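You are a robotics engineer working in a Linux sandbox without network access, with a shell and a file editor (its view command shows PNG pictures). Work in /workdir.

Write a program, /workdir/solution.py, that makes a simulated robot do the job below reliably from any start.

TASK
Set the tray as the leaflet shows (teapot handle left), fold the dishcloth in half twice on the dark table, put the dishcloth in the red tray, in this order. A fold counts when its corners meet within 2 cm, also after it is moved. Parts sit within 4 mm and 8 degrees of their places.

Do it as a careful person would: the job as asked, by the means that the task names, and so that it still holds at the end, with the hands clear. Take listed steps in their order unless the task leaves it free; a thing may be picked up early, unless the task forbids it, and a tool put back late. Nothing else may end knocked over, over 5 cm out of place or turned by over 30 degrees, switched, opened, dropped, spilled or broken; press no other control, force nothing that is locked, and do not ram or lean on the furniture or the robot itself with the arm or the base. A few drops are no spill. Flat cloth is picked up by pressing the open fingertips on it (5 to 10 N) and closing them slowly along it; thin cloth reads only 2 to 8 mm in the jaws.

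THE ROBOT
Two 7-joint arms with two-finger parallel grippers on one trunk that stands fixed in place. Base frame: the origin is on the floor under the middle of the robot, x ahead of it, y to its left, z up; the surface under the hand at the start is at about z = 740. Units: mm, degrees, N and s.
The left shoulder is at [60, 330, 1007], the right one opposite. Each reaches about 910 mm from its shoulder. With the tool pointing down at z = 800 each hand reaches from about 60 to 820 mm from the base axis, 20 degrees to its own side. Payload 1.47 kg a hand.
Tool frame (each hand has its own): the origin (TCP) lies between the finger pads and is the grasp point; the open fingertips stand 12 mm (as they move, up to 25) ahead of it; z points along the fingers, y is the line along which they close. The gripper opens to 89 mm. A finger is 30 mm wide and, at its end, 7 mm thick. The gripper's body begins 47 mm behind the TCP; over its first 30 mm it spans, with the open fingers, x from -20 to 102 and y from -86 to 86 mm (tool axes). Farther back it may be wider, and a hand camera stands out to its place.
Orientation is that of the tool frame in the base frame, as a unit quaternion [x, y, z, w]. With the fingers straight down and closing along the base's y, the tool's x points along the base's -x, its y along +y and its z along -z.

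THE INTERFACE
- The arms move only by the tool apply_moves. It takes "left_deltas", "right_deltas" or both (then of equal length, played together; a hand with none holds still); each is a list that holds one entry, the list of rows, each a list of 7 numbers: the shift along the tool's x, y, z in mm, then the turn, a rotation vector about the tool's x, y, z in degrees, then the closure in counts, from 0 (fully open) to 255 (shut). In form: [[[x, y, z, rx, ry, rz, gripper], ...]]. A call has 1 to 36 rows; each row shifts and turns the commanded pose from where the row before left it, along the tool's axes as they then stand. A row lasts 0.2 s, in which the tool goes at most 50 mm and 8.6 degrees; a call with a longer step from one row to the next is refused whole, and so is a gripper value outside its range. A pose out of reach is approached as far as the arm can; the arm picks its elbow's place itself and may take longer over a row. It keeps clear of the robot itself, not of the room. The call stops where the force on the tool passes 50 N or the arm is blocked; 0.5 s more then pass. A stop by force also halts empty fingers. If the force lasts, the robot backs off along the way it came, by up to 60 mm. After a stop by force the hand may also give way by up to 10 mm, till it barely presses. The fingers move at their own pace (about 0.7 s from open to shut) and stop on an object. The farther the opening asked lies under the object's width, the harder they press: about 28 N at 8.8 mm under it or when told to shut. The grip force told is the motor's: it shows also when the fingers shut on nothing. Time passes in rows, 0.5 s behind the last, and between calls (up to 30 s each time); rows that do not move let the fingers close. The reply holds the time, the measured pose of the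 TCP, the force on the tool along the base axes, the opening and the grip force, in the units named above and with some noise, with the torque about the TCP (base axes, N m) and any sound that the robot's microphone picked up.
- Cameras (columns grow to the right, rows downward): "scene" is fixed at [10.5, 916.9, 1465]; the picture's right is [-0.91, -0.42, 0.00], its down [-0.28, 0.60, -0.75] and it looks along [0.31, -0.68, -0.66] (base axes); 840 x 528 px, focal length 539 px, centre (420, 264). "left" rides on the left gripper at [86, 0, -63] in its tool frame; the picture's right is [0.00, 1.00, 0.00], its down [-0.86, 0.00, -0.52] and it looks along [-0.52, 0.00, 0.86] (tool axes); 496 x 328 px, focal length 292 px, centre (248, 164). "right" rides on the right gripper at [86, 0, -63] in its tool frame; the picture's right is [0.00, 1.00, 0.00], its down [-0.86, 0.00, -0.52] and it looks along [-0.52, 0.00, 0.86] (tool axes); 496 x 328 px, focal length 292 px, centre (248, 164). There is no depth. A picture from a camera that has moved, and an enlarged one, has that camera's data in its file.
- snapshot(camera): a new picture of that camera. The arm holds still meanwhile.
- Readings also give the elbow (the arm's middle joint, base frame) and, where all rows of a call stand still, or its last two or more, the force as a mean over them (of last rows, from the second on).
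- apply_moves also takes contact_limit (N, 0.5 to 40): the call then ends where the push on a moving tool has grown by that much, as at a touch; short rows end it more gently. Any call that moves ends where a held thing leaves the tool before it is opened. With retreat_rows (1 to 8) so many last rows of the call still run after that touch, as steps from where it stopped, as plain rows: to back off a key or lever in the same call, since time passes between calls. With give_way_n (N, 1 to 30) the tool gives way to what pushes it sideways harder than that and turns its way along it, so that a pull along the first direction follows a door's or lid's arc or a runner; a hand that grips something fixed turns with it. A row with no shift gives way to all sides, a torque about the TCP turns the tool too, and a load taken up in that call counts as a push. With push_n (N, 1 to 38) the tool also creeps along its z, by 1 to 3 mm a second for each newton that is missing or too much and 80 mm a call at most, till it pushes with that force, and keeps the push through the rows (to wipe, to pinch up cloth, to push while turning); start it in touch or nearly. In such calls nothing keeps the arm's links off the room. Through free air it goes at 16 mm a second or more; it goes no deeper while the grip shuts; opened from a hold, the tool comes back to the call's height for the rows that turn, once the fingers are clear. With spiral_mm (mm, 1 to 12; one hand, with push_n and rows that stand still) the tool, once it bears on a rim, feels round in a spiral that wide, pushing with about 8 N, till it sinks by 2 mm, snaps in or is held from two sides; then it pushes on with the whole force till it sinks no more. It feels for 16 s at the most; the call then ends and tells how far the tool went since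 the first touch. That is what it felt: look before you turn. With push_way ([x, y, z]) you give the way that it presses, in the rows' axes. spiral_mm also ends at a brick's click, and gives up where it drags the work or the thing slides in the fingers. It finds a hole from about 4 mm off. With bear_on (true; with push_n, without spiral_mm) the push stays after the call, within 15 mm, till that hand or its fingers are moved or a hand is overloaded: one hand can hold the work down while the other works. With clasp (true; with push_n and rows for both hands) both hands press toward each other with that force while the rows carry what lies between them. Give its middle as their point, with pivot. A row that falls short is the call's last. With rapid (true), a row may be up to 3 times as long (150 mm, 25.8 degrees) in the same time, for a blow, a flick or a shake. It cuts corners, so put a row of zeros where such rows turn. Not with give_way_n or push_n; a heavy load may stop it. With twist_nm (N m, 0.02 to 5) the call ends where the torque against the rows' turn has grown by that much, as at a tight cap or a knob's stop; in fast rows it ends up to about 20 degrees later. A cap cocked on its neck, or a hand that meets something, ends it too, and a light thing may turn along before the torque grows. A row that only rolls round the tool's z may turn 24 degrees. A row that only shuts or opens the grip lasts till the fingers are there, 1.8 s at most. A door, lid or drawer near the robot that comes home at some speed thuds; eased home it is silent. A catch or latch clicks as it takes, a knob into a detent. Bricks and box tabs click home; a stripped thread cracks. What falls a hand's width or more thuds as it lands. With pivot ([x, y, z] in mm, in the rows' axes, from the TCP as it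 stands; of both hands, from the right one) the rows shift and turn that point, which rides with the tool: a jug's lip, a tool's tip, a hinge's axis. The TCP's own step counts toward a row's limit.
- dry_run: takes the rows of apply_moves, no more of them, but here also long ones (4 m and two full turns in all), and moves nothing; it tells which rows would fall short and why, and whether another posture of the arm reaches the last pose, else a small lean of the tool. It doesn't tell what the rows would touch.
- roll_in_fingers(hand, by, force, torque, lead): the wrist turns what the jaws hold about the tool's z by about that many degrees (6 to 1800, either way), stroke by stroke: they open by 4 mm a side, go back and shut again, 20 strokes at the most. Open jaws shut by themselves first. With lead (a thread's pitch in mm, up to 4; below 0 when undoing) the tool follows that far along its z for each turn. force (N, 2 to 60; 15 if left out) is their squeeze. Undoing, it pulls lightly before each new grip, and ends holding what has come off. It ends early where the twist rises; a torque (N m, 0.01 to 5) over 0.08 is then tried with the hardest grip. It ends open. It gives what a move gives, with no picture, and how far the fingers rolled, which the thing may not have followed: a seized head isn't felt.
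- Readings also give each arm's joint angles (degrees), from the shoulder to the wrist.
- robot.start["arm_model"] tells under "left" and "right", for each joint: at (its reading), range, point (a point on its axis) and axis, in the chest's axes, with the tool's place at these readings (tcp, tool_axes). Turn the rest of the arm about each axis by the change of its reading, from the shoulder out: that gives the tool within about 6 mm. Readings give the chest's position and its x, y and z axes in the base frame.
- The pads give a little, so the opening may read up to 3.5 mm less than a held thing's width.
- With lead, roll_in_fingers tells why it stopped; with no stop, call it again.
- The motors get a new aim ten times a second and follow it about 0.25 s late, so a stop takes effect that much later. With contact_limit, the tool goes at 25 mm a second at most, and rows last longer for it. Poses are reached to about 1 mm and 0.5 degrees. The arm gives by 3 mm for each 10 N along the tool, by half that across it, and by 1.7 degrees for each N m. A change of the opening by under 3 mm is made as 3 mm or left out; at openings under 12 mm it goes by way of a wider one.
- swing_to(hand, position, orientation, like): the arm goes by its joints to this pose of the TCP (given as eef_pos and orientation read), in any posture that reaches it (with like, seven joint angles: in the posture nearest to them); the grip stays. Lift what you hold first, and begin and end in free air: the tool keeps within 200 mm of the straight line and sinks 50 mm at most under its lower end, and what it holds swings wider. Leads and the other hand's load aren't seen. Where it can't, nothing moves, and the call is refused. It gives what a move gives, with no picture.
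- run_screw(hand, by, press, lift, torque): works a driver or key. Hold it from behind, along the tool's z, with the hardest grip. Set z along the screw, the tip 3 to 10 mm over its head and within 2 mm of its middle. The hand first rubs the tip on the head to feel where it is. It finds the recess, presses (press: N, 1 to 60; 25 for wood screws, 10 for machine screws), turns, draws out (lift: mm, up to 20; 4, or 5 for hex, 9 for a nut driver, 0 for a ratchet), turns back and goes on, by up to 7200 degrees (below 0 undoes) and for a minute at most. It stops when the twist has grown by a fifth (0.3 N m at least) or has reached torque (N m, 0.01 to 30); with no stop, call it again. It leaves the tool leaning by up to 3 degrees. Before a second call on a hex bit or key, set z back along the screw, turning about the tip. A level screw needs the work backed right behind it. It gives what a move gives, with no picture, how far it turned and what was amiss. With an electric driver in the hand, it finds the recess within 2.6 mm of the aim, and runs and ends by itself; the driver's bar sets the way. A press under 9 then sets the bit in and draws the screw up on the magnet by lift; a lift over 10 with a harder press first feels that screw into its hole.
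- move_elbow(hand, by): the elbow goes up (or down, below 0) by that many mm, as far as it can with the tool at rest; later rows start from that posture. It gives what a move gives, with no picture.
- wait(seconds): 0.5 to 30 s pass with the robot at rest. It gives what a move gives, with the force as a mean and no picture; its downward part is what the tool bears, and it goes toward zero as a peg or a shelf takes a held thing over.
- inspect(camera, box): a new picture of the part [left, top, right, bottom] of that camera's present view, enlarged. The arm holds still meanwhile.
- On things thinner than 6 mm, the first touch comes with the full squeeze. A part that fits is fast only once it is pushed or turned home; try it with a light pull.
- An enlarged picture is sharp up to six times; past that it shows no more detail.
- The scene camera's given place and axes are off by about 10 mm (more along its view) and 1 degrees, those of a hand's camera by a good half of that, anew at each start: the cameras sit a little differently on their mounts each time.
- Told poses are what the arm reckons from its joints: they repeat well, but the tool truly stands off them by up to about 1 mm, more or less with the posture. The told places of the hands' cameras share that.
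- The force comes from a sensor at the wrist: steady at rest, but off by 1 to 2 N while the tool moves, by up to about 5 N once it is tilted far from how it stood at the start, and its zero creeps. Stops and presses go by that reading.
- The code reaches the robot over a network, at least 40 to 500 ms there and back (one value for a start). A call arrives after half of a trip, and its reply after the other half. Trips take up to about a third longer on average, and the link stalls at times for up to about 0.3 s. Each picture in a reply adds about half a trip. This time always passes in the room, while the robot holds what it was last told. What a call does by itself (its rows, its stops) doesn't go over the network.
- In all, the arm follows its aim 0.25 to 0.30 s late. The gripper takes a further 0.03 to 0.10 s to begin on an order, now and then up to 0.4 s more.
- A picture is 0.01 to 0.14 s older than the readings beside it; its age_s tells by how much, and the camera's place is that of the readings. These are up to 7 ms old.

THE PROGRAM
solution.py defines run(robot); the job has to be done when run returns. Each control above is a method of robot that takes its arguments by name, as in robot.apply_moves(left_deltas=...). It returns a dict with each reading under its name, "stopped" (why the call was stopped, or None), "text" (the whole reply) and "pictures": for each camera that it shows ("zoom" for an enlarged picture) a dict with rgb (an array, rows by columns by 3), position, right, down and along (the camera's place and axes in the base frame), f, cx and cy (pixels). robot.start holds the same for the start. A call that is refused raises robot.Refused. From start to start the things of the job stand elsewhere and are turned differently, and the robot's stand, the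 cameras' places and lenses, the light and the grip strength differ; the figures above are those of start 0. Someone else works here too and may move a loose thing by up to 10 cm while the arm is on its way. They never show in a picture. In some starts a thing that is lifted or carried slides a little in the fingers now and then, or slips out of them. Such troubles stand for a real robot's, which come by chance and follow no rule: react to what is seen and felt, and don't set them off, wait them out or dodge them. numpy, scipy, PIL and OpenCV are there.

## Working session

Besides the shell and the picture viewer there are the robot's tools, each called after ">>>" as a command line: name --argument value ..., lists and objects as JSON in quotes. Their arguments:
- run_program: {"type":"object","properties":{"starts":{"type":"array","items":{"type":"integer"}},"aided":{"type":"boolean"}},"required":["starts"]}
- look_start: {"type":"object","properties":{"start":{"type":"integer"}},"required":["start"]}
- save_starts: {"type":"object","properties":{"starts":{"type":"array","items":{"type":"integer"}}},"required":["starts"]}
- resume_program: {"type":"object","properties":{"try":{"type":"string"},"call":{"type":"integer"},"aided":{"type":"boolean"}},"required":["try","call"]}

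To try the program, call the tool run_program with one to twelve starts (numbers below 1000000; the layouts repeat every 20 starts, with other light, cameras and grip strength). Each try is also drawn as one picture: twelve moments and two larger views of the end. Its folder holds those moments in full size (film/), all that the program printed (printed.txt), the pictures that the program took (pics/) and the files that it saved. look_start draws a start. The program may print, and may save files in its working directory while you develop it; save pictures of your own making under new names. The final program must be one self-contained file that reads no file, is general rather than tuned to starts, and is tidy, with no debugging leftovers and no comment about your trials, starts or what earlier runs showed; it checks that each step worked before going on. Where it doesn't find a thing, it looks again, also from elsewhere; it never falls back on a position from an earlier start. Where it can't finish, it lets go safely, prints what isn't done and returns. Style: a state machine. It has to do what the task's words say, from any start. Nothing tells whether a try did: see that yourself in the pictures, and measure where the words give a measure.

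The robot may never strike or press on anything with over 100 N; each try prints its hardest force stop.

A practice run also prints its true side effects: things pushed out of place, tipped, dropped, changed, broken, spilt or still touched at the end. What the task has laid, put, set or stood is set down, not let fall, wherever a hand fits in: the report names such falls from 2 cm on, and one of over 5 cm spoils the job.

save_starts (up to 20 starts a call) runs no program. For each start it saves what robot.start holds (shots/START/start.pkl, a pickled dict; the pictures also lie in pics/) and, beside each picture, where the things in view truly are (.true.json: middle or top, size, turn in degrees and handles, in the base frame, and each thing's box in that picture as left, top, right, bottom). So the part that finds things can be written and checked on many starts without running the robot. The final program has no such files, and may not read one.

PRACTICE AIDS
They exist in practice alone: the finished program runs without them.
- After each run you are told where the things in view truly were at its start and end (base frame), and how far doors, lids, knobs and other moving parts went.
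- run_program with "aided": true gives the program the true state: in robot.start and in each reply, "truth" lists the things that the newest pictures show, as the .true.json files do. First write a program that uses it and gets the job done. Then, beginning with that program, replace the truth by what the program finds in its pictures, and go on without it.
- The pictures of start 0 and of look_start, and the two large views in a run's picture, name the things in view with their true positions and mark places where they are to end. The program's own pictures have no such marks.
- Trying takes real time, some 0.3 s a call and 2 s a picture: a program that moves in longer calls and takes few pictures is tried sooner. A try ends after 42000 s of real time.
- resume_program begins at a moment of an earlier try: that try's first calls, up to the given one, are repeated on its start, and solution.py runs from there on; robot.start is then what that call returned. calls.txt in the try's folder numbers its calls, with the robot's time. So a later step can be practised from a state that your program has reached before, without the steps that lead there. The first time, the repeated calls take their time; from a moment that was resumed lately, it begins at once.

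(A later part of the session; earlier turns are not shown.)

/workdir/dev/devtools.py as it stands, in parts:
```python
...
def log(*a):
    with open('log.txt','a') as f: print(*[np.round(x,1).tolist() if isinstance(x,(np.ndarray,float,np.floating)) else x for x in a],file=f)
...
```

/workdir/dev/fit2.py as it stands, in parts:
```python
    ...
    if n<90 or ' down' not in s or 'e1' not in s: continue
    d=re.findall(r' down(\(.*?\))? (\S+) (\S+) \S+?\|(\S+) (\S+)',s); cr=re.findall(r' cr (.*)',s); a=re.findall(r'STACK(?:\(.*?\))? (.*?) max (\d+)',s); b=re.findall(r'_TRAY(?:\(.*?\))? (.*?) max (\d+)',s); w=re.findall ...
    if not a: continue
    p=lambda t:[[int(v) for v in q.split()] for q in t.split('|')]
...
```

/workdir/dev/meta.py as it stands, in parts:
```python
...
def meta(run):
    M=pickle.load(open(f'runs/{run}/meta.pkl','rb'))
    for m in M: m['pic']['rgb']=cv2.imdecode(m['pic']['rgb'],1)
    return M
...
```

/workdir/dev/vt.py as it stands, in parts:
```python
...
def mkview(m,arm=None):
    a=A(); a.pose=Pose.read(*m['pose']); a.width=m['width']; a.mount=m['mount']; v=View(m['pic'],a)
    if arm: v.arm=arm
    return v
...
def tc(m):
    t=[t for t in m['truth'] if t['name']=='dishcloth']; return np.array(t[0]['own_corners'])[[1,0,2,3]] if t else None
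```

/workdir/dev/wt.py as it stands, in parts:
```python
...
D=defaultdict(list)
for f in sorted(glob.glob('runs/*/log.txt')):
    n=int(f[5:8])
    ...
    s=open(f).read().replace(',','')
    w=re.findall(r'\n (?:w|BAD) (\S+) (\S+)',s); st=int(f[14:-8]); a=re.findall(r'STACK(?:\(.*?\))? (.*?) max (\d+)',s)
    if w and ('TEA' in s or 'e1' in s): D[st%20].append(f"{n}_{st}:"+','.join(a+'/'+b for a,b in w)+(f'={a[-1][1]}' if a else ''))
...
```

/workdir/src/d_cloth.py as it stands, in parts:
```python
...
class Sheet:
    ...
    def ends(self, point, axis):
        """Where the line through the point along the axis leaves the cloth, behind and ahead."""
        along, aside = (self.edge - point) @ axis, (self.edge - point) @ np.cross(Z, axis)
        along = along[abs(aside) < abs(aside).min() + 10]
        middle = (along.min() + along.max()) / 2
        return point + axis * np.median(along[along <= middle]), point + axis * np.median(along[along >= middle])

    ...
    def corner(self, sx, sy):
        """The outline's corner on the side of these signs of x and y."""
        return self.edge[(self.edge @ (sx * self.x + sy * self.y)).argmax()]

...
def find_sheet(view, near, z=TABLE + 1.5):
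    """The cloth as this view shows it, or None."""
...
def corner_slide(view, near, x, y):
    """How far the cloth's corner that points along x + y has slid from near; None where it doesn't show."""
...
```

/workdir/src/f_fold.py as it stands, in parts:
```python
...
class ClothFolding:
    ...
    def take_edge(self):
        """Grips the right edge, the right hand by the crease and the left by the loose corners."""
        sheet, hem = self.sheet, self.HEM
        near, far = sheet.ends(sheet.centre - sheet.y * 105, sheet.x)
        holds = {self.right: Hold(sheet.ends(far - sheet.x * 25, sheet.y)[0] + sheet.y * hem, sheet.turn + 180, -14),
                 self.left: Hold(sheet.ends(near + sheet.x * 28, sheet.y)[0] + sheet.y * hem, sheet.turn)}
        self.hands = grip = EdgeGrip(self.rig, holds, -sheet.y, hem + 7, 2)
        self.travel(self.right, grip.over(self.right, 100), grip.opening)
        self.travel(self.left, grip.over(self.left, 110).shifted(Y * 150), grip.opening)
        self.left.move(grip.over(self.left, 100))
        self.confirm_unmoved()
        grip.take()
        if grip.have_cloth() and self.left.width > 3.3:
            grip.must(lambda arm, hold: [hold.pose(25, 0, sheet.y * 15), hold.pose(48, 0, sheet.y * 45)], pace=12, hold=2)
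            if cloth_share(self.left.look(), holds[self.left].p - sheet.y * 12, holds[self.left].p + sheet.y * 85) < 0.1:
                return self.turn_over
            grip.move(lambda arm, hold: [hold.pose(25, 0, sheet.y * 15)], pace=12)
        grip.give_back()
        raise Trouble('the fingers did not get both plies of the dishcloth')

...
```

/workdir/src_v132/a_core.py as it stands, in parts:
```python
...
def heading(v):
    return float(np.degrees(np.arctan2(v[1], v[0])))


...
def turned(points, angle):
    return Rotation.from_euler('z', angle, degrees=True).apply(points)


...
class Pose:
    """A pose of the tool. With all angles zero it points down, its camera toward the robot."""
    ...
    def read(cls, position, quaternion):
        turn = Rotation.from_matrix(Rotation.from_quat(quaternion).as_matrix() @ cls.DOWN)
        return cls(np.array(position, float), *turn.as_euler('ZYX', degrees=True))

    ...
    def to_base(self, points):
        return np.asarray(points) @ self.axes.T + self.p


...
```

View /workdir/dev/a.png

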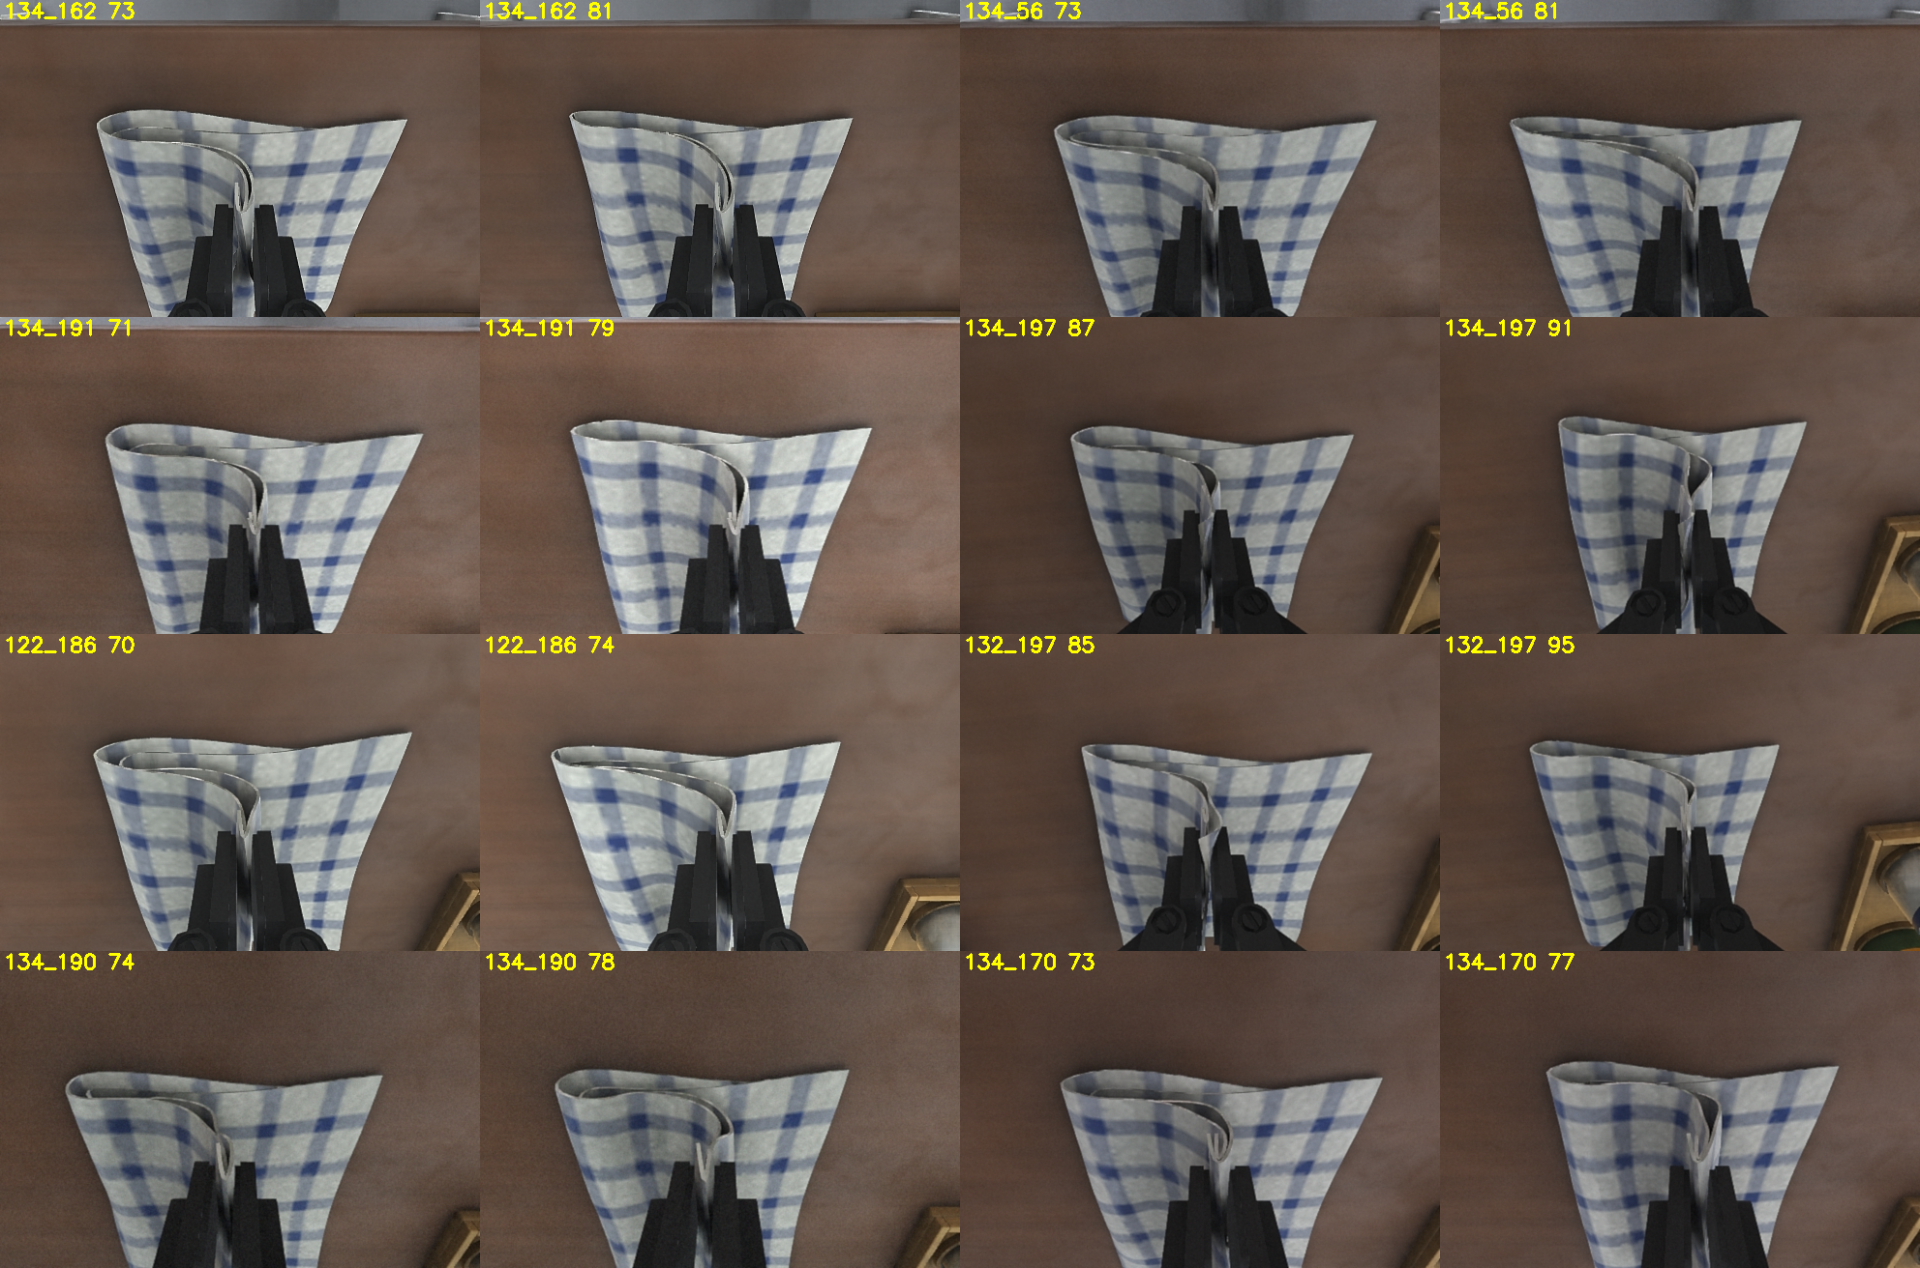

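```bash
cd /workdir && cat dev/vt.py; cat dev/meta.py | head -30; cat dev/x2.py; cat dev/mkx.sh; cat dev/callno.py
```

```text
import sys,time; sys.path.insert(0,'dev')
for f in ('a_core','b_things','c_sight','d_cloth'): exec(open(f'src/{f}.py').read())
from meta import meta
KINDS={'clay teapot':TEAPOT,'tea strainer':STRAINER,'teapot lid':TEAPOT_LID,'green tea caddy':CADDY,'caddy lid':CADDY_LID,'tasting cup':CUP}
class A: pass
def mkview(m,arm=None):
    a=A(); a.pose=Pose.read(*m['pose']); a.width=m['width']; a.mount=m['mount']; v=View(m['pic'],a)
    if arm: v.arm=arm
    return v
def tfoot(t):
    f=at(t['centre'],t['foot_top_z'][0]); return f+turned([12.8,26.7,0],t['yaw']) if t['name']=='clay teapot' else f
def R1(x): return np.round(x,1).tolist()
def tc(m):
    t=[t for t in m['truth'] if t['name']=='dishcloth']; return np.array(t[0]['own_corners'])[[1,0,2,3]] if t else None
import sys,pickle,cv2,numpy as np; sys.path.insert(0,'dev')
from mont import mont
def meta(run):
    M=pickle.load(open(f'runs/{run}/meta.pkl','rb'))
    for m in M: m['pic']['rgb']=cv2.imdecode(m['pic']['rgb'],1)
    return M
if __name__=='__main__':
    M=meta(sys.argv[1]); ims=[]
    for i in eval(sys.argv[4]):
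        im=M[i]['pic']['rgb'][:,:,::-1].copy(); cv2.putText(im,f"{i} {M[i]['label']}",(3,16),0,.6,(0,255,255),1); ims.append(im)
    mont(ims,'dev/a.png',int(sys.argv[2]),int(sys.argv[3]))
def jaws(R,ws,F,keep=0*X,hold=2):
    w0=max(R.asked,4)
    R.move(*[Step(R.pose.shifted(Z*(fingertip(max(w,4))-fingertip(w0))-keep*(max(w,4)-w0)/2),w) for w in ws],hold=hold,push_n=F,bear_on=True)
def gather(job,h,op,F,z0,keep=0*X):
    R=job.right; job.travel(R,h.pose(50,op),op); R.move(h.pose(z0,op),pace=8,hold=1); R.move(Step(rows=6),push_n=F,bear_on=True)
    jaws(R,[*np.linspace(op,14,int((op-14)/6)+2)[1:],0],F,keep); log(' w',R.width)
def spread(job,op,F,keep=0*X):
    R=job.right; R.move(Step(rows=6),push_n=F,bear_on=True); rep(job.rig,' on'); jaws(R,np.linspace(12,op,int((op-12)/6)+2),F,keep); R.move(R.pose.shifted(Z*50),pace=10,hold=1)
def nip(job,mv=None,op=36,F=4,z0=12,dx=20,dy=26):
    rig=job.rig; R=rig.right; c,_=corners(rig); h=Hold(c[2]+[dx,-dy,0],180); mv=at(c[[0,1,3]].mean(0)-c[2],0) if mv is None else mv; log('nip',mv[:2].round()); gather(job,h,op,F,z0+8)
    R.move(h.pose(z0+20),h.pose(z0+20,0,mv),h.pose(z0+4,0,mv),pace=6,hold=1); spread(job,op,2,-Y); rep(rig,'NIP'); top(rig,'n')
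def shove(job,dx,to=0,F=2,n=2):
    rig=job.rig; R=rig.right; c,_=corners(rig); y0=c[:,1].max()+22; y1=c[1,1]+8+to
    h=Hold(at((c[1,0]+dx,y0),TABLE),180); job.travel(R,h.pose(45),0); R.move(h.pose(4),pace=10,hold=1); R.move(h.pose(-5),pace=1,contact_limit=2)
    p=R.pose
    for k in range(1,n+1): R.move(p.shifted(Y*(y1-y0)*k/n),pace=4,hold=1); rep(rig,' s')
    R.move(R.pose.shifted([0,8,3]),R.pose.shifted([0,12,40]),pace=10,hold=1); rep(rig,'SHOVE')
def e1(rig,tag):
    c,_=corners(rig); mv='' if 'FL' not in G else '(%d %d)'%tuple((c[3]-G['FL'])[:2]); G['FL']=c[3]; log(tag+mv,(c[:2]-c[2:]).round().astype(int).ravel().tolist()); return c
def drag(job,holds,by,F=4,z0=10,w=0):
    H=Hands(job.rig,holds)
    for a,h in holds.items():
        if apart(a.pose.p,h.p)>60: job.travel(a,h.pose(45,w),w)
    H.move(lambda a,h:[Step(h.pose(40,w),w),h.pose(z0,w)],pace=12,hold=1); H.press(F,6)
    H.move(lambda a,h:[a.pose.shifted(by)],pace=3,hold=1,push_n=F,bear_on=True); (G.get('r') or rep)(job.rig,' on'); H.rise(35)
def dress1(job,dx,by,F):
    rig=job.rig; G['r']=e1; c,_=corners(rig)
    drag(job,{rig.right:Hold(c[0]+[dx,30,0],90),rig.left:Hold(c[1]+[dx,-30,0],90)},X*by,F); e1(rig,'D %d %d %d'%(dx,by,F))
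def held(job):
    rig=job.rig
    for a in (rig.left,rig.right): a.asked=0
    job.hands=Hands(rig,{a:Hold(at(a.pose.p,TABLE),a.pose.yaw) for a in (rig.right,rig.left)}); return job.hands
def lay1(job,k=1.15):
    rig=job.rig; hands=held(job); red=job.table.red_tray; length=job.sheet.size[0]/2-27; c,_=corners(rig); log('mid',[round((c[i,0]+c[i+2,0])/2-a.pose.p[0]) for i,a in enumerate(hands.holds)],rig.right.width,rig.left.width)
    half = apart(*(hold.p for hold in hands.holds.values())) / 2
    x = min(red.centre[0] - 85, job.LEFT_REACH[0]) + 140
    y = max(red.hull()[:, 1].max() + 44, job.LEFT_REACH[1]) + job.sheet.size[1] / 2
    hands.holds = {job.right: Hold(at((x, y - half), TABLE), 90), job.left: Hold(at((x, y + half), TABLE), 90)}
    run = X * (k * length + 25)
    hands.must(lambda arm, hold: [arm.pose.raised_to(hold.pose(length + 15).p[2]), hold.pose(length + 15, 0, -run)], pace=25, hold=4); c=e1(rig,'hang'); log(' z',c[:,2]-TABLE,c[:,0]-x+run[0])
    hands.must(lambda arm, hold: [hold.pose(length - 15, 0, X * 40 - run)],pace=18); e1(rig,'a')
    hands.must(lambda arm, hold: [hold.pose((length - 5)/2, 0, (X * 40 - run)/2)],pace=18); c=e1(rig,'b'); log(' x',c[:,0]-x)
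    hands.must(lambda arm, hold: [hold.pose(10)],pace=18,hold=1); c=e1(rig,'laid'); log(' x',c[:,0]-x)
    return hands
def rel1(job):
    hands=job.hands; rig=job.rig
    hands.move(lambda arm, hold: [Step(width=25), Step(rows=2)]); e1(rig,'open'); rig.left.look(); rig.right.look()
    hands.move(lambda arm, hold: [arm.pose.shifted([25, 0, 12]), arm.pose.shifted([30, 0, 50])], pace=15); e1(rig,'rel'); rig.left.look(); rig.right.look()
def pinch1(job,dx):
    H=held(job)
    for a in H.holds: a.asked=46
    H.shift(X*dx); H.pinch(46)
def rel1(job):
    hands=job.hands; rig=job.rig
    hands.move(lambda arm, hold: [Step(width=25), Step(rows=2),arm.pose.shifted([25, 0, 12]), arm.pose.shifted([30, 0, 80])], pace=15); e1(rig,'rel')
def lay1(job,path):
    rig=job.rig; hands=held(job); red=job.table.red_tray; length=job.sheet.size[0]/2-27
    half = apart(*(hold.p for hold in hands.holds.values())) / 2
    x = min(red.centre[0] - 85, job.LEFT_REACH[0]) + 140
    y = max(red.hull()[:, 1].max() + 44, job.LEFT_REACH[1]) + job.sheet.size[1] / 2
    hands.holds = {job.right: Hold(at((x, y - half), TABLE), 90), job.left: Hold(at((x, y + half), TABLE), 90)}
    hands.must(lambda arm, hold: [arm.pose.raised_to(hold.pose(length + 15).p[2]), hold.pose(length + 15, 0, -191*X)], pace=25, hold=4)
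    for d,h in path: hands.must(lambda arm, hold: [hold.pose(h, 0, X*d)],pace=18); c=e1(rig,' %d'%h)
    log(' x',c[:,0]-x)
def side(rig,label):
    R=rig.right; c,_=corners(rig); p=at(c[1]+[0,-65,0],TABLE+5); q=camera_at(p,150,0,-32)
    R.move(R.pose.raised_to(max(R.pose.p[2],TABLE+120)),*[Step(u,89) for u in R.route(R.pose.raised_to(TABLE+120),q.raised_to(TABLE+120))],q,hold=2)
    v=R.look(); u=v.project(p).astype(int); im=np.ascontiguousarray(v.rgb[max(u[1]-90,0):,:,::-1][:130]).astype(np.uint8)
    cv2.putText(im,label,(3,18),0,.6,(0,255,255),2); SS.append(im); cv2.imwrite('s.png',np.vstack(SS)); R.move(R.pose.raised_to(TABLE+120))
def scene(rig,label):
    c,t=corners(rig); p=rig.robot.snapshot(camera='scene')['pictures']['scene']; q=(np.array(t['centre'])-p['position'])@np.array([p['right'],p['down'],p['along']]).T; u=q[:2]/q[2]*p['f']+[p['cx'],p['cy']]
    im=np.asarray(rig.robot.inspect(camera='scene',box=[int(v) for v in (u[0]-70,u[1]-44,u[0]+70,u[1]+44)])['pictures']['zoom']['rgb'],np.uint8)[:,:,::-1]; cv2.imwrite(label+'.png',im)
def side(rig,label):
    L=rig.left; c,_=corners(rig); p=at(c[1]+[-45,-65,0],TABLE+22)
    L.move(L.pose.raised_to(max(L.pose.p[2],TABLE+130)),*[Step(u,89) for u in L.route(L.pose.raised_to(TABLE+180),tips_at(p+Z*100,89,0,-15))],tips_at(p,89,0,-15),hold=2)
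    v=L.look(); u=v.project(c[1]).astype(int); im=np.ascontiguousarray(v.rgb[max(u[1]-100,0):,:,::-1][:130]).astype(np.uint8)
    cv2.putText(im,label,(3,18),0,.6,(0,255,255),2); SS.append(im); cv2.imwrite('s.png',np.vstack(SS)); L.move(L.pose.shifted(Z*130),L.pose.shifted([60,200,180]))
def topple(job,s,dx=25,d0=22,d1=2,F=5):
    rig=job.rig; R=rig.right; cr=s.ends(s.ends(s.centre,s.x)[0]+s.x*dx,s.y)[0]; h=Hold(cr,s.turn+180)
    job.travel(R,h.pose(45,0,s.y*d0),0); R.move(h.pose(22,0,s.y*d0),pace=10,hold=1); R.move(Step(rows=8),push_n=F,bear_on=True); rep(rig,' on'); log(' z',R.pose.p[2]-TABLE-24.8)
    R.move(R.pose.shifted(s.y*(d1-d0)),pace=3,hold=1,push_n=F,bear_on=True); rep(rig,' sl'); R.move(R.pose.shifted(Z*45),pace=10,hold=1); rep(rig,'TOP')
def held2(job):
    rig=job.rig; L,R=rig.left,rig.right
    for a in (L,R): a.asked=0
    job.hands=Hands(rig,{a:Hold(at(a.pose.to_base([0,0,24.8]),TABLE),a.pose.yaw,a.pose.pitch) for a in (R,L)}); rep(rig,' down'); return job.hands,way(L.pose.yaw+90)
def sweep1(hands,y):
    hands.move(lambda arm, hold: [Step(hold.pose(15, w, y * (w - 4) / 2), w) for w in (14, 24, 35, 46)], pace=12, hold=2); rep(hands.rig,' op'); [a.look() for a in hands.holds]
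    hands.move(lambda arm, hold: [hold.pose(11, 46, y * 21), hold.pose(11, 46, y * 36), Step(hold.pose(13, 24, y * 50), 24, 5)], pace=6, hold=1); rep(hands.rig,' sw1'); [a.look() for a in hands.holds]
def pinspread(hands,y,back=30,op=70,rise=7,F=5):
    rig=hands.rig
    roll={a:float(np.sign(way(h.yaw+90)@y)*np.degrees(rise/op)) for a,h in hands.holds.items()}
    hands.move(lambda a,h:[a.pose.shifted(Z*37),Step(h.pose(50,0,-y*back,roll[a]),0)],pace=25,hold=1); rep(rig,' up'); [a.look() for a in hands.holds]
    hands.move(lambda a,h:[h.pose(10,0,-y*back,roll[a])],pace=10,hold=1); hands.press(F,5)
    hands.move(lambda a,h:[Step(a.pose.shifted(a.pose.axes[:,2]*(fingertip(0)-fingertip(w))+(y+Z*rise/op)*w/2),w) for w in np.linspace(14,op,9)],hold=2,push_n=F,bear_on=True); rep(rig,' spr'); [a.look() for a in hands.holds]
    hands.rise(40,12); rep(rig,'SP')
def trace(rig,look=()):
    f=Rig.move
    def g(self,paths,*a,**k):
        s=f(self,paths,*a,**k)
        if min(a.pose.p[2] for a in paths)<TABLE+110:
            rep(self,' %s%d'%(G['state'][:2],min(a.pose.p[2] for a in paths)-TABLE-25)); [a.look(G['state']) for a in look]
        return s
    Rig.move=g
def rel3(job):
    rig=job.rig; R=rig.right; R.asked=0; rep(rig,'HELD'); log(' w',R.width,R.pose.p); R.look(); p=R.pose
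    R.move(Step(p.shifted([0,10,2.7]),25,3)); rep(rig,' op'); R.look()
    for k in ([0,-3,28],[0,-8,50],[0,-13,68]): R.move(p.shifted(k),pace=6); rep(rig,' up'); R.look()
def dress(job,arm,by,F=8,dx=30,op=44,yaw=180,z=5,inset=9):
    rig=job.rig; c,_=corners(rig); p=at((c[1,0]+dx,c[:,1].max()-inset),TABLE); g=EdgeGrip(rig,{arm:Hold(p,yaw)},-Y,op,4+z/2); g.drop[arm]=-1.; g.FORCE=F; g.OUTER_SHARE=.4
    job.travel(arm,g.over(arm,60),op); g.bear_down(); rep(rig,' on'); log(' drop',g.drop[arm]); arm.look()
    g.stroke(np.linspace(op,op-by,int(by/4)+1)[1:],F); rep(rig,' st'); arm.look(); g.rise(50,10); rep(rig,'DRESS')
def yy(rig):
    c,_=corners(rig); d=c-c[1]; return '%d %d'%(round(d[0,1]),round(d[2,1])),c[1]
def beak(job,lean=42,lev=.8,path=((-14,34,0),(5,15,0),(20,0,0)),pics=False):
    rig=job.rig; arm=R=rig.right; sheet=job.measure(at(corners(rig)[1]['centre'],TABLE),330,9); crease=sheet.ends(sheet.centre,sheet.y)[0]; a,p0=yy(rig)
    def step(depth,width,height,lean=lean): return Step(leaning(at(crease+sheet.y*depth,TABLE+height),width,sheet.turn+180,lean),width)
    d0,w0,_=path[0]; job.travel(arm,step(d0,w0,80).pose,w0); arm.must(step(d0,w0,6),pace=15,hold=2); arm.move(step(d0,w0,-6),pace=1,contact_limit=3)
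    level=arm.pose.p[2]-step(d0,w0,0).pose.p[2]; f=R.reading('force')[2]
    if pics:
        for d,w,h in path: arm.move(step(d,w,level+lev+h),pace=3,hold=1); R.look('beak'); rig.left.look('beak')
    else: arm.move(*[step(d,w,level+lev+h) for d,w,h in path],pace=3,hold=3); R.look('beak')
    w=R.width; b,p1=yy(rig); mv=(p1-p0)[1]; d=path[-1][0]
    arm.move(step(d-3,0,30),step(d-mv-6,0,8,15),pace=6,hold=1)
    arm.move(Step(step(d-mv-6,25,8,15).pose,25,3),step(d-mv-19,25,36,15),step(d-mv-26,25,80,10),pace=6,hold=1)
    log(lean,lev,path[-1][0],'lev',level,'f',f,'w',w,'mv',int(mv),':',a,'>',b,'>',yy(rig)[0])
def carry3(job,path=((190,58,42),(95,62,42),(20,56,42),(-45,42,30),(-60,22,15))):
    rig=job.rig; R=arm=rig.right; R.asked=0; rep(rig,'HELD'); log(' w',R.width,R.pose.p,R.pose.yaw); R.look('c'); red=job.table.red_tray
    for b,h,l in path: arm.must(leaning(red.centre+[0,b,h],0,180,l),pace=12); rep(rig,' %d'%b); R.look('c')
def dress(job,arm,by,F=8,dx=55,op=56,ang=-37,z=5,inset=9):
    rig=job.rig; c,_=corners(rig); p=at((c[1,0]+dx,c[:,1].max()-inset),TABLE); g=EdgeGrip(rig,{arm:Hold(p,180+ang)},-way(90+ang),op,4+z/2); g.drop[arm]=-1.5; g.FORCE=F; g.OUTER_SHARE=.4
    job.travel(arm,g.over(arm,60),op); g.bear_down(); rep(rig,' on'); log(' drop',g.drop[arm]); arm.look()
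    g.stroke(np.linspace(op,op-by,int(by/4)+1)[1:],F); rep(rig,' st'); arm.look(); g.rise(50,10); rep(rig,'DRESS')
def rel4(job):
    R=job.right; R.asked=0; p=R.pose; R.move(Step(p.shifted([0,10,2.7]),25,3),p.shifted([0,-3,28]),p.shifted([0,-13,68]),pace=6); rep(job.rig,'REL')
def mid2(job,inR=14,opR=46,lift=50,inL=28,opL=46,F=8):
    rig=job.rig; L,R=rig.left,rig.right; s=job.measure(job.sheet.centre,340,3); near,far=s.ends(s.centre,s.x)
    hR=Hold(s.middle(far-s.x*inR,s.y),s.turn+180,0); hL=Hold(s.middle(near+s.x*inL,s.y),s.turn,0)
    job.travel(R,hR.pose(100,opR),opR); job.travel(L,hL.pose(110,opL).shifted(Y*150),opL); L.move(hL.pose(70,opL))
    H=Hands(rig,{R:hR}); H.must(lambda a,h:[h.pose(6,opR)],pace=10,hold=1); H.press(F,5); H.rub([*np.linspace(opR,14,int((opR-14)/6)+2)[1:],0],F); L.look('m'); R.look('m'); rep(rig,'R')
    R.move(hR.pose(lift,0,-s.x*lift**2/400),pace=8,hold=1); L.look('m'); R.look('m'); rep(rig,'up'); log(' w',R.width)
    H=Hands(rig,{L:hL}); H.must(lambda a,h:[h.pose(6,opL)],pace=10,hold=1); H.press(F,5); L.look('m'); H.rub([*np.linspace(opL,14,int((opL-14)/6)+2)[1:],0],F); R.look('m')
    job.hands=H=Hands(rig,{R:hR,L:hL}); H.must(lambda a,h:[h.pose(lift+10)],pace=10,hold=1); rep(rig,'both'); log(' w',L.width,R.width); L.look('m'); R.look('m')
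    return s
def lay2(job,s,lean=0,h=10):
    rig=job.rig; H=job.hands; length=s.size[1]/2-27; y=s.y; run=y*(1.15*length+25); H.shift(-y*60); sg=lambda hold: float(np.sign(way(hold.yaw+90)@y))
    H.must(lambda a,h:[a.pose.raised_to(h.pose(length+15).p[2]),h.pose(length+15,0,run)],pace=20,hold=4); rep(rig,'hang')
    H.must(lambda a,hold:[hold.pose(length-15,0,run-y*40),hold.pose(h,0,0,lean*sg(hold))],pace=18,hold=1); rep(rig,'laid'); rig.left.look('m'); rig.right.look('m')
    H.move(lambda a,h:[Step(width=25),Step(rows=2),a.pose.shifted([0,-25,12]),a.pose.shifted([0,-30,80])],pace=15); rep(rig,'REL'); job.withdraw_left(); top(rig,'s')
def addz(r):
    a=cv2.imread('dev/a.png'); b=cv2.imread(r+'/z.png')
def asym(rig,h):
    c,_=corners(rig); y=way(h.yaw+90); q=(c-h.p)@y; return '%d/%d %d/%d'%tuple(np.round([q[0]+q[1],274-q[1]+q[0],q[2]+q[3],274-q[3]+q[2]]))
def ws(a,b): return list(np.linspace(a,b,int(abs(a-b)/6)+2)[1:])
def cyc(job,opR=46,opL=46,F=8,inR=14,inL=26,pre=0,dy=0,back=True,pics=1,pitch=0):
    rig=job.rig; L,R=rig.left,rig.right; c,_=corners(rig); y=at(c[1]-c[0]+c[3]-c[2],0); y/=np.linalg.norm(y); x=np.cross(y,Z); near=at(c[:2].mean(0),TABLE); near=near+y*((c.mean(0)-near)@y); turn=heading(x)
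    hR=Hold(near+x*(176-inR),turn+180,-6); hL=Hold(near+x*inL+y*dy,turn,pitch)
    if apart(R.pose.p,hR.p)>60: job.travel(R,hR.pose(100,opR),opR); job.travel(L,hL.pose(110,opL).shifted(Y*150),opL); L.move(hL.pose(70,opL))
    job.hands=B=Hands(rig,{R:hR,L:hL}); op={R:opR,L:opL}; B.move(lambda a,h:[Step(h.pose(45,op[a]),op[a])],hold=2); o=[asym(rig,hL)]
    H=Hands(rig,{R:hR}); H.must(lambda a,h:[h.pose(6,opR)],pace=10,hold=1); H.press(F,5); H.rub(ws(opR,14)+[0],F)
    if pre: R.move(hR.pose(pre),pace=8)
    o.append(asym(rig,hL)); L.look('m')
    H=Hands(rig,{L:hL}); H.must(lambda a,h:[h.pose(6,opL)],pace=10,hold=1); H.press(F,5); H.rub(ws(opL,16),F); o.append(asym(rig,hL)); L.look('m'); H.rub([0],F)
    B.must(lambda a,h:[h.pose(30)],pace=10,hold=1); o.append(asym(rig,hL)); L.look('m'); R.look('m'); w=L.width,R.width
    if back:
        B.move(lambda a,h:[h.pose(7)],pace=10,hold=1); B.press(F,5); B.rub(ws(14,max(opL,opR)+14),F); B.rise(45); o.append(asym(rig,hL))
    log(opR,opL,F,inR,inL,pre,dy,':',' > '.join(o),'w',*w)
def yy(rig):
    c,_=corners(rig); d=c-c[1]; return '%d %d %d'%tuple(d[[0,2,3],1].round()),c[1]
SC=((-10,55,12,0),(4,55,12,0),(10,40,42,0),(13,22,42,0),(22,0,42,0))
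def scoop(job,path=SC,lev=0.,off=0,lift=55):
    rig=job.rig; arm=R=rig.right; sheet=job.measure(at(corners(rig)[1]['centre'],TABLE),330,9); crease=sheet.ends(sheet.centre-sheet.x*off,sheet.y)[0]; a,p0=yy(rig)
    def step(depth,width,lean,height): return Step(leaning(at(crease+sheet.y*depth,TABLE+height),width,sheet.turn+180,lean),width)
    f=path[0][:3]; job.travel(arm,step(*f,80).pose,f[1]); arm.must(step(*f,6),pace=15,hold=2); arm.move(step(*f,-6),pace=1,contact_limit=3)
    level=arm.pose.p[2]-step(*f,0).pose.p[2]; F=[]
    for d,w,l,h in path: arm.move(step(d,w,l,level+lev+h),pace=3,hold=1); R.look('beak'); F.append(round(R.reading('force')[2]))
    w=R.width; b,p1=yy(rig); mv=(p1-p0)[1]; d=path[-1][0]
    arm.move(step(d+8,0,42,lift),step(d-mv-6,0,15,8),pace=8,hold=1)
    arm.move(Step(step(d-mv-6,25,15,8).pose,25,3),step(d-mv-19,25,15,36),step(d-mv-26,25,10,80),pace=6,hold=1)
    log('lev',level,'f',*F,'w',w,'mv',int(mv),':',a,'>',b,'>',yy(rig)[0])

def pinbeak(job,lean=42,lev=.8,path=((-14,34,0),(5,22,0),(16,16,0),(16,0,0)),pin=62,F=4,carry=False):
    rig=job.rig; arm=R=rig.right; L=rig.left; sheet=job.measure(at(corners(rig)[1]['centre'],TABLE),330,9); crease=sheet.ends(sheet.centre,sheet.y)[0]; a,p0=yy(rig)
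    def step(depth,width,height,lean=lean): return Step(leaning(at(crease+sheet.y*depth,TABLE+height),width,sheet.turn+180,lean),width)
    d0,w0,_=path[0]; job.travel(arm,step(d0,w0,80).pose,w0); arm.must(step(d0,w0,6),pace=15,hold=2); arm.move(step(d0,w0,-6),pace=1,contact_limit=3)
    level=arm.pose.p[2]-step(d0,w0,0).pose.p[2]; arm.move(step(d0,w0,level+lev))
    if pin:
        h=Hold(crease+sheet.y*pin,sheet.turn+270,-12)
        H=Hands(rig,{L:h}); job.travel(L,h.pose(70,60,Y*60),60); L.must(h.pose(40,60),h.pose(14,60),pace=12,hold=1); H.press(F,6)
    for d,w,hh in path[1:]: arm.move(step(d,w,level+lev+hh),pace=3,hold=1); R.look('beak')
    if pin: L.move(L.pose.shifted([0,10,40]),pace=12); job.withdraw_left()
    R.look('beak'); w=R.width; b,p1=yy(rig); mv=(p1-p0)[1]; log(lean,path[-1][0],'w',w,'mv',int(mv),':',a,'>',b)
    go(job.lay_in_tray)

def carry4(job,path=((190,58,42),(140,60,42),(95,62,42),(55,59,42),(20,56,42),(-45,42,30),(-60,22,15),(-60,12,15)),pace=12):
    rig=job.rig; R=arm=rig.right; R.asked=0; rep(rig,'HELD'); red=job.table.red_tray
    for b,h,l in path: arm.must(leaning(red.centre+[0,b,h],0,180,l),pace=pace); rep(rig,' %d w%.1f'%(b,R.width)); R.look('c')
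    rel4(job); top(rig,'r')

def apex(job,ang=45,inset=0,lean=42,lev=.8,path=((-14,34),(8,15),(26,0)),tw=0):
    rig=job.rig; arm=R=rig.right; s=job.measure(at(corners(rig)[1]['centre'],TABLE),330,9); rep(rig,'S')
    far=s.ends(s.centre-s.y*35,s.x)[1]; p=s.ends(far-s.x*max(inset,30),s.y)[0]+s.x*(max(inset,30)-inset); u=way(s.turn+90+ang)
    def step(depth,width,height): return Step(leaning(at(p+u*depth,TABLE+height),width,s.turn+180+ang,lean),width)
    d0,w0=path[0]; job.travel(arm,step(d0,w0,80).pose,w0); arm.must(step(d0,w0,6),pace=15,hold=2); arm.move(step(d0,w0,-6),pace=1,contact_limit=3)
    level=arm.pose.p[2]-step(d0,w0,0).pose.p[2]; R.look('c')
    arm.move(*[step(d,w,level+lev) for d,w in path],pace=3,hold=3); R.look('c'); rep(rig,' w%.1f'%R.width)
    if R.width<1.5: return
    red=job.table.red_tray; x=85-inset-(8 if ang else 0)
    def pose(b,h,l,w=0,back=0): return leaning(red.centre+[x,b,h]-way(90+ang)*back,w,180+ang+tw,l)
    for q in ((190,58,42),(95,62,42),(20,56,42),(-45,42,30),(-60,22,15)): arm.must(pose(*q),pace=12); rep(rig,' w%.1f'%R.width) if q[0] in (190,-60) else 0; R.look('c')
    arm.move(pose(-60,12,15),pace=5,contact_limit=8)
    arm.move(Step(arm.pose.shifted(pose(0,0,15,25).p-pose(0,0,15).p),25,3),pose(-60,40,15,25,13),pose(-60,80,10,25,20),pace=6,hold=1); rep(rig,'REL'); top(rig,'r'); R.look('c')

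def fold1(job,op=46):
    rig=job.rig; L,R=rig.left,rig.right; H=hands=held(job); c,_=corners(rig); log('holds',[(h.p-(c[i]+c[i+2])/2)[:2].round().tolist() for i,h in enumerate(H.holds.values())],R.pose.yaw,L.pose.yaw)
    def r(tag):
        c,_=corners(rig); u=way(heading(L.pose.p-R.pose.p)-90); log(tag,*['%d %d %d|'%tuple(turned(c[k]-(R,L)[k%2].pose.p,-heading(u))+[0,0,25]) for k in (0,2,1,3)],R.width,L.width); R.look('c'); L.look('c'); scene(rig,'s%d'%len(META))
    for a in H.holds: a.asked=op
    H.pinch(op); r('pinch')
    red=job.table.red_tray; length=job.sheet.size[0]/2-27
    half = apart(*(hold.p for hold in hands.holds.values())) / 2
    x = min(red.centre[0] - 85, job.LEFT_REACH[0]) + 140
    y = max(red.hull()[:, 1].max() + 44, job.LEFT_REACH[1]) + job.sheet.size[1] / 2
    hands.holds = {job.right: Hold(at((x, y - half), TABLE), 90), job.left: Hold(at((x, y + half), TABLE), 90)}
    run = X * (1.15 * length + 25)
    hands.must(lambda arm, hold: [arm.pose.raised_to(hold.pose(length + 15).p[2])],pace=25); r('up')
    hands.must(lambda arm, hold: [hold.pose(length + 15, 0, -run)], pace=25, hold=4); r('hang')
    hands.must(lambda arm, hold: [hold.pose(length - 15, 0, X * 40 - run),hold.pose(10)],pace=18,hold=1); r('laid'); rel1(job)
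cd /workdir; cat src/[a-g]_*.py dev/devtools.py dev/pars.py dev/hook.py dev/x0.py dev/rdata.py $1 > solution.py; python3 -c "import solution"
import sys,pickle
# call numbers of the snapshots, by picture index
r=sys.argv[1]; M=pickle.load(open(f'runs/{r}/meta.pkl','rb')); S=[l.split()[0] for l in open(f'runs/{r}/calls.txt') if 'snapshot' in l]
print([(i,M[i]['label'][:7],int(S[i])) for i in range(len(M)-int(sys.argv[2]),len(M))]); print({m['arm']:m['mount'].round(2).tolist() for m in M})
```

```bash
cd /workdir && cat > dev/tr.py <<'EOF'
exec(open('dev/vt.py').read())
import glob,re
O=[]
for d in sorted(glob.glob('runs/1[2-9][0-9]_start*')):
    if int(d[5:8])<int(sys.argv[1]): continue
    s=open(d+'/log.txt').read().replace('.0 ',' ').replace('.0\n','\n')
    if '\n cr' not in s: continue
    M=meta(d[5:]); I=[k for k,m in enumerate(M) if m['label']=='turn_over']; j=[k for k in range(I[0]) if M[k]['label'].startswith('confirm')][-1]
    sh=find_sheet(mkview(M[j-1]),tc(M[j-1]).mean(0)+[85,0,0],743); near,far=sh.ends(sh.centre-sh.y*105,sh.x)
    h={'right':sh.ends(far-sh.x*25,sh.y)[0]+sh.y*46.5,'left':sh.ends(near+sh.x*28,sh.y)[0]+sh.y*46.5}
    T=np.array([(Pose.read(*M[k]['pose']).to_base([0,0,24.8])-h[M[k]['arm']])@sh.y for k in I]).reshape(-1,2)
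    S=[(tc(M[k])[1]-tc(M[j-1])[1])@np.array([sh.x,sh.y]).T for k in I[::2]]
    cs=corner_slide(mkview(M[I[-1]]),sh.corner(1,1),sh.x,sh.y)
    g=turned(tc(M[I[-2]])[[0,2]]-Pose.read(*M[I[-2]]['pose']).to_base([0,0,24.8]),-sh.turn).round().astype(int)
    a=re.findall(r'STACK(?:\(.*?\))? (.*?) max (\d+)',s)[-1]; w=re.findall(r'\n w (\S+) (\S+)',s)[-1]
    O.append((float(w[1])>7,int(a[1]),f"{d[5:8]}_{d[14:]} w {w[0]} {w[1]} T {T[0].round()} {T[-1].round()} sl {S[0].round()} {S[-1].round()} {None if cs is None else cs[:2].round()} g {g[0]}{g[1]} > {a[0].rsplit('|',1)[0]} m{a[1]}".replace('.]',']').replace('. ',' ')))
for o in sorted(O): print(re.sub(' +',' ',o[2]))
EOF
python3 dev/tr.py 122
```

```text
122_182 w 6.5 4 T [151 147] [172 181] sl [-3 6] [-3 6] [-2 8] g [-28 -3 5][-25 -3 -1] > 7 -2 6|9 -8 6 m13
132_199 w 6 3.2 T [153 152] [167 169] sl [ 0 -3] [ 0 -2] [ 1 -6] g [-27 -2 7][-23 -1 3] > 7 0 2|6 -11 5 m13
132_194 w 6.5 4.4 T [149 146] [169 154] sl [ 0 -7] [ 0 -7] [ 3 -6] g [-28 -1 4][-18 -2 -2] > 4 -2 8|9 -11 6 m15
134_58 w 8 3.2 T [153 152] [167 179] sl [0 1] [0 1] [-6 0] g [-27 -3 4][-21 -3 -2] > 8 -3 6|14 -8 7 m17
134_57 w 9.6 4.8 T [149 147] [168 169] sl [-1 -1] [-1 -1] [-10 -4] g [-24 -3 7][-26 -5 -2] > 13 4 9|10 -10 11 m20
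122_186 w 5.7 4.4 T [150 149] [174 173] sl [-3 3] [-3 3] [-12 6] g [-26 -1 4][-19 -1 -1] > 16 5 9|19 -8 6 m21
134_170 w 7.3 4.4 T [146 147] [159 170] sl [ 5 -3] [ 5 -3] [-6 -6] g [-30 -5 2][-27 -2 -2] > 9 15 9|2 -3 5 m21
134_191 w 4.5 4 T [153 150] [169 172] sl [3 3] [3 3] [ 4 -1] g [-21 -1 5][-19 -1 -1] > 19 1 8|20 -2 8 m21
132_197 w 4.3 3.2 T [143 145] [184 178] sl [ 3 11] [ 3 11] [-1 6] g [-11 -1 16][-25 -2 -1] > 21 5 6|13 0 4 m22
134_190 w 6.5 4.2 T [152 149] [159 165] sl [ 2 -9] [ 2 -9] [-4 -4] g [-27 -1 5][-17 -2 -1] > 4 13 12|13 3 13 m23
132_191 w 3.5 3.5 T [160 151] [189 166] sl [-3 -1] [-3 0] [-2 -0] g [-25 -3 33][-17 -1 0] > 7 14 4|11 3 6 m24
132_190 w 4.9 3 T [155 151] [163 171] sl [3 7] [3 7] [-8 -8] g [-24 -3 3][-21 -3 0] > 12 7 14|6 -13 11 m29
134_197 w 4.8 4.8 T [145 146] [162 167] sl [6 3] [6 3] [-6 -4] g [-16 -2 12][-27 -1 0] > 30 8 11|14 1 12 m32
132_189 w 6.5 11.9 T [155 151] [171 182] sl [-2 3] [-2 3] [-13 0] g [-29 -1 4][-17 -2 -2] > 1 -6 8|7 -11 7 m14
132_192 w 6.9 9.7 T [148 149] [170 184] sl [-2 5] [-2 5] [-14 4] g [-29 -2 2][-23 -1 -1] > 5 4 9|8 -8 8 m14
132_195 w 8.8 8.8 T [150 151] [176 173] sl [-2 2] [-2 3] [-12 4] g [-28 -3 5][-23 -3 -1] > 3 0 8|7 -10 8 m14
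134_162 w 8.5 12.9 T [153 152] [170 178] sl [1 3] [1 3] [1 0] g [-29 -3 4][-23 -3 -1] > 1 -6 8|6 -9 9 m14
122_185 w 8.8 12.8 T [149 149] [171 178] sl [-0 3] [-0 3] [-9 1] g [-27 -4 9][-24 -4 1] > 6 -4 5|7 -12 6 m15
134_56 w 6.5 13.1 T [151 148] [178 172] sl [0 4] [0 4] [0 2] g [-27 -2 2][-19 -2 -2] > 2 -3 8|7 -12 6 m15
122_187 w 7.6 13.2 T [145 146] [180 171] sl [2 8] [2 8] [-8 4] g [-30 -2 1][-24 -2 -4] > 6 2 8|13 -6 8 m16
132_193 w 8.8 13.1 T [149 149] [166 180] sl [-2 2] [-2 2] [-12 0] g [-28 -3 4][-25 -2 0] > 6 -5 7|10 -11 7 m16
122_183 w 6.5 11.9 T [155 155] [162 183] sl [2 2] [2 2] [-8 -4] g [-31 -3 5][-27 -4 -2] > 10 -2 6|11 -12 6 m17
122_184 w 8.1 13.3 T [152 151] [168 179] sl [-3 2] [-3 2] [-4 -0] g [-26 -3 4][-20 -2 0] > 10 -4 7|13 -8 8 m17
132_188 w 6.4 11.5 T [151 150] [166 166] sl [-0 -1] [-0 -1] [-8 -3] g [-28 -2 3][-20 -2 -2] > 2 0 7|9 -13 8 m17
132_196 w 6.8 13.7 T [150 151] [167 186] sl [1 8] [1 8] [-10 4] g [-28 -2 2][-22 -2 -2] > 4 -3 7|10 -12 7 m17
132_198 w 7.6 13.2 T [153 152] [166 180] sl [-0 4] [-0 4] [-12 -1] g [-26 -3 5][-20 -3 0] > 8 -3 7|14 -9 7 m18
122_180 w 8.7 9.3 T [152 151] [173 179] sl [0 5] [0 5] [2 0] g [-28 -4 7][-23 -3 1] > 8 -4 7|11 -16 6 m20
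122_181 w 8.4 12 T [152 151] [159 180] sl [1 3] [1 3] [-12 -4] g [-26 -2 5][-22 -2 0] > -2 -13 8|6 -22 8 m24
```

```bash
cd /workdir && cat > dev/sh.py <<'EOF'
exec(open('dev/vt.py').read())
import glob,re
for r in sys.argv[1:]:
    M=meta(r.replace('_','_start')); i=[k for k,m in enumerate(M) if m['label'].startswith('confirm') and m['arm']=='right'][0]-1
    o=[]
    for k in range(i+1):
        c=tc(M[k])
        if c is not None:
            u=c[2]+c[3]-c[0]-c[1]; v=c[1]+c[3]-c[0]-c[2]; t='%.1f/%.1f %s'%(heading(u),heading(v)-heading(u)-90,c[:,:2].round().astype(int).ravel().tolist())
            if not o or abs(c-last).max()>1.5: o.append(t); last=c
    print(r,*o,sep='\n   ')
EOF
python3 dev/sh.py 100_157 132_197 134_197 134_57 134_191
```

```text
100_157
   -0.7/1.0 [261, -261, 260, 13, 605, -265, 603, 9]
   -0.9/2.2 [239, -255, 234, 13, 581, -261, 574, 8]
132_197
   -0.7/1.0 [261, -261, 260, 13, 605, -265, 603, 9]
   -0.6/2.5 [243, -255, 234, 12, 584, -259, 575, 9]
134_197
   -0.7/1.0 [261, -261, 260, 13, 605, -265, 603, 9]
   -0.8/2.5 [243, -255, 235, 13, 584, -260, 576, 8]
134_57
   -0.7/1.0 [261, -261, 260, 13, 605, -265, 603, 9]
   -0.3/3.5 [247, -256, 235, 11, 588, -258, 570, 10]
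134_191
   -1.8/0.9 [292, -218, 296, 56, 634, -228, 638, 45]
```

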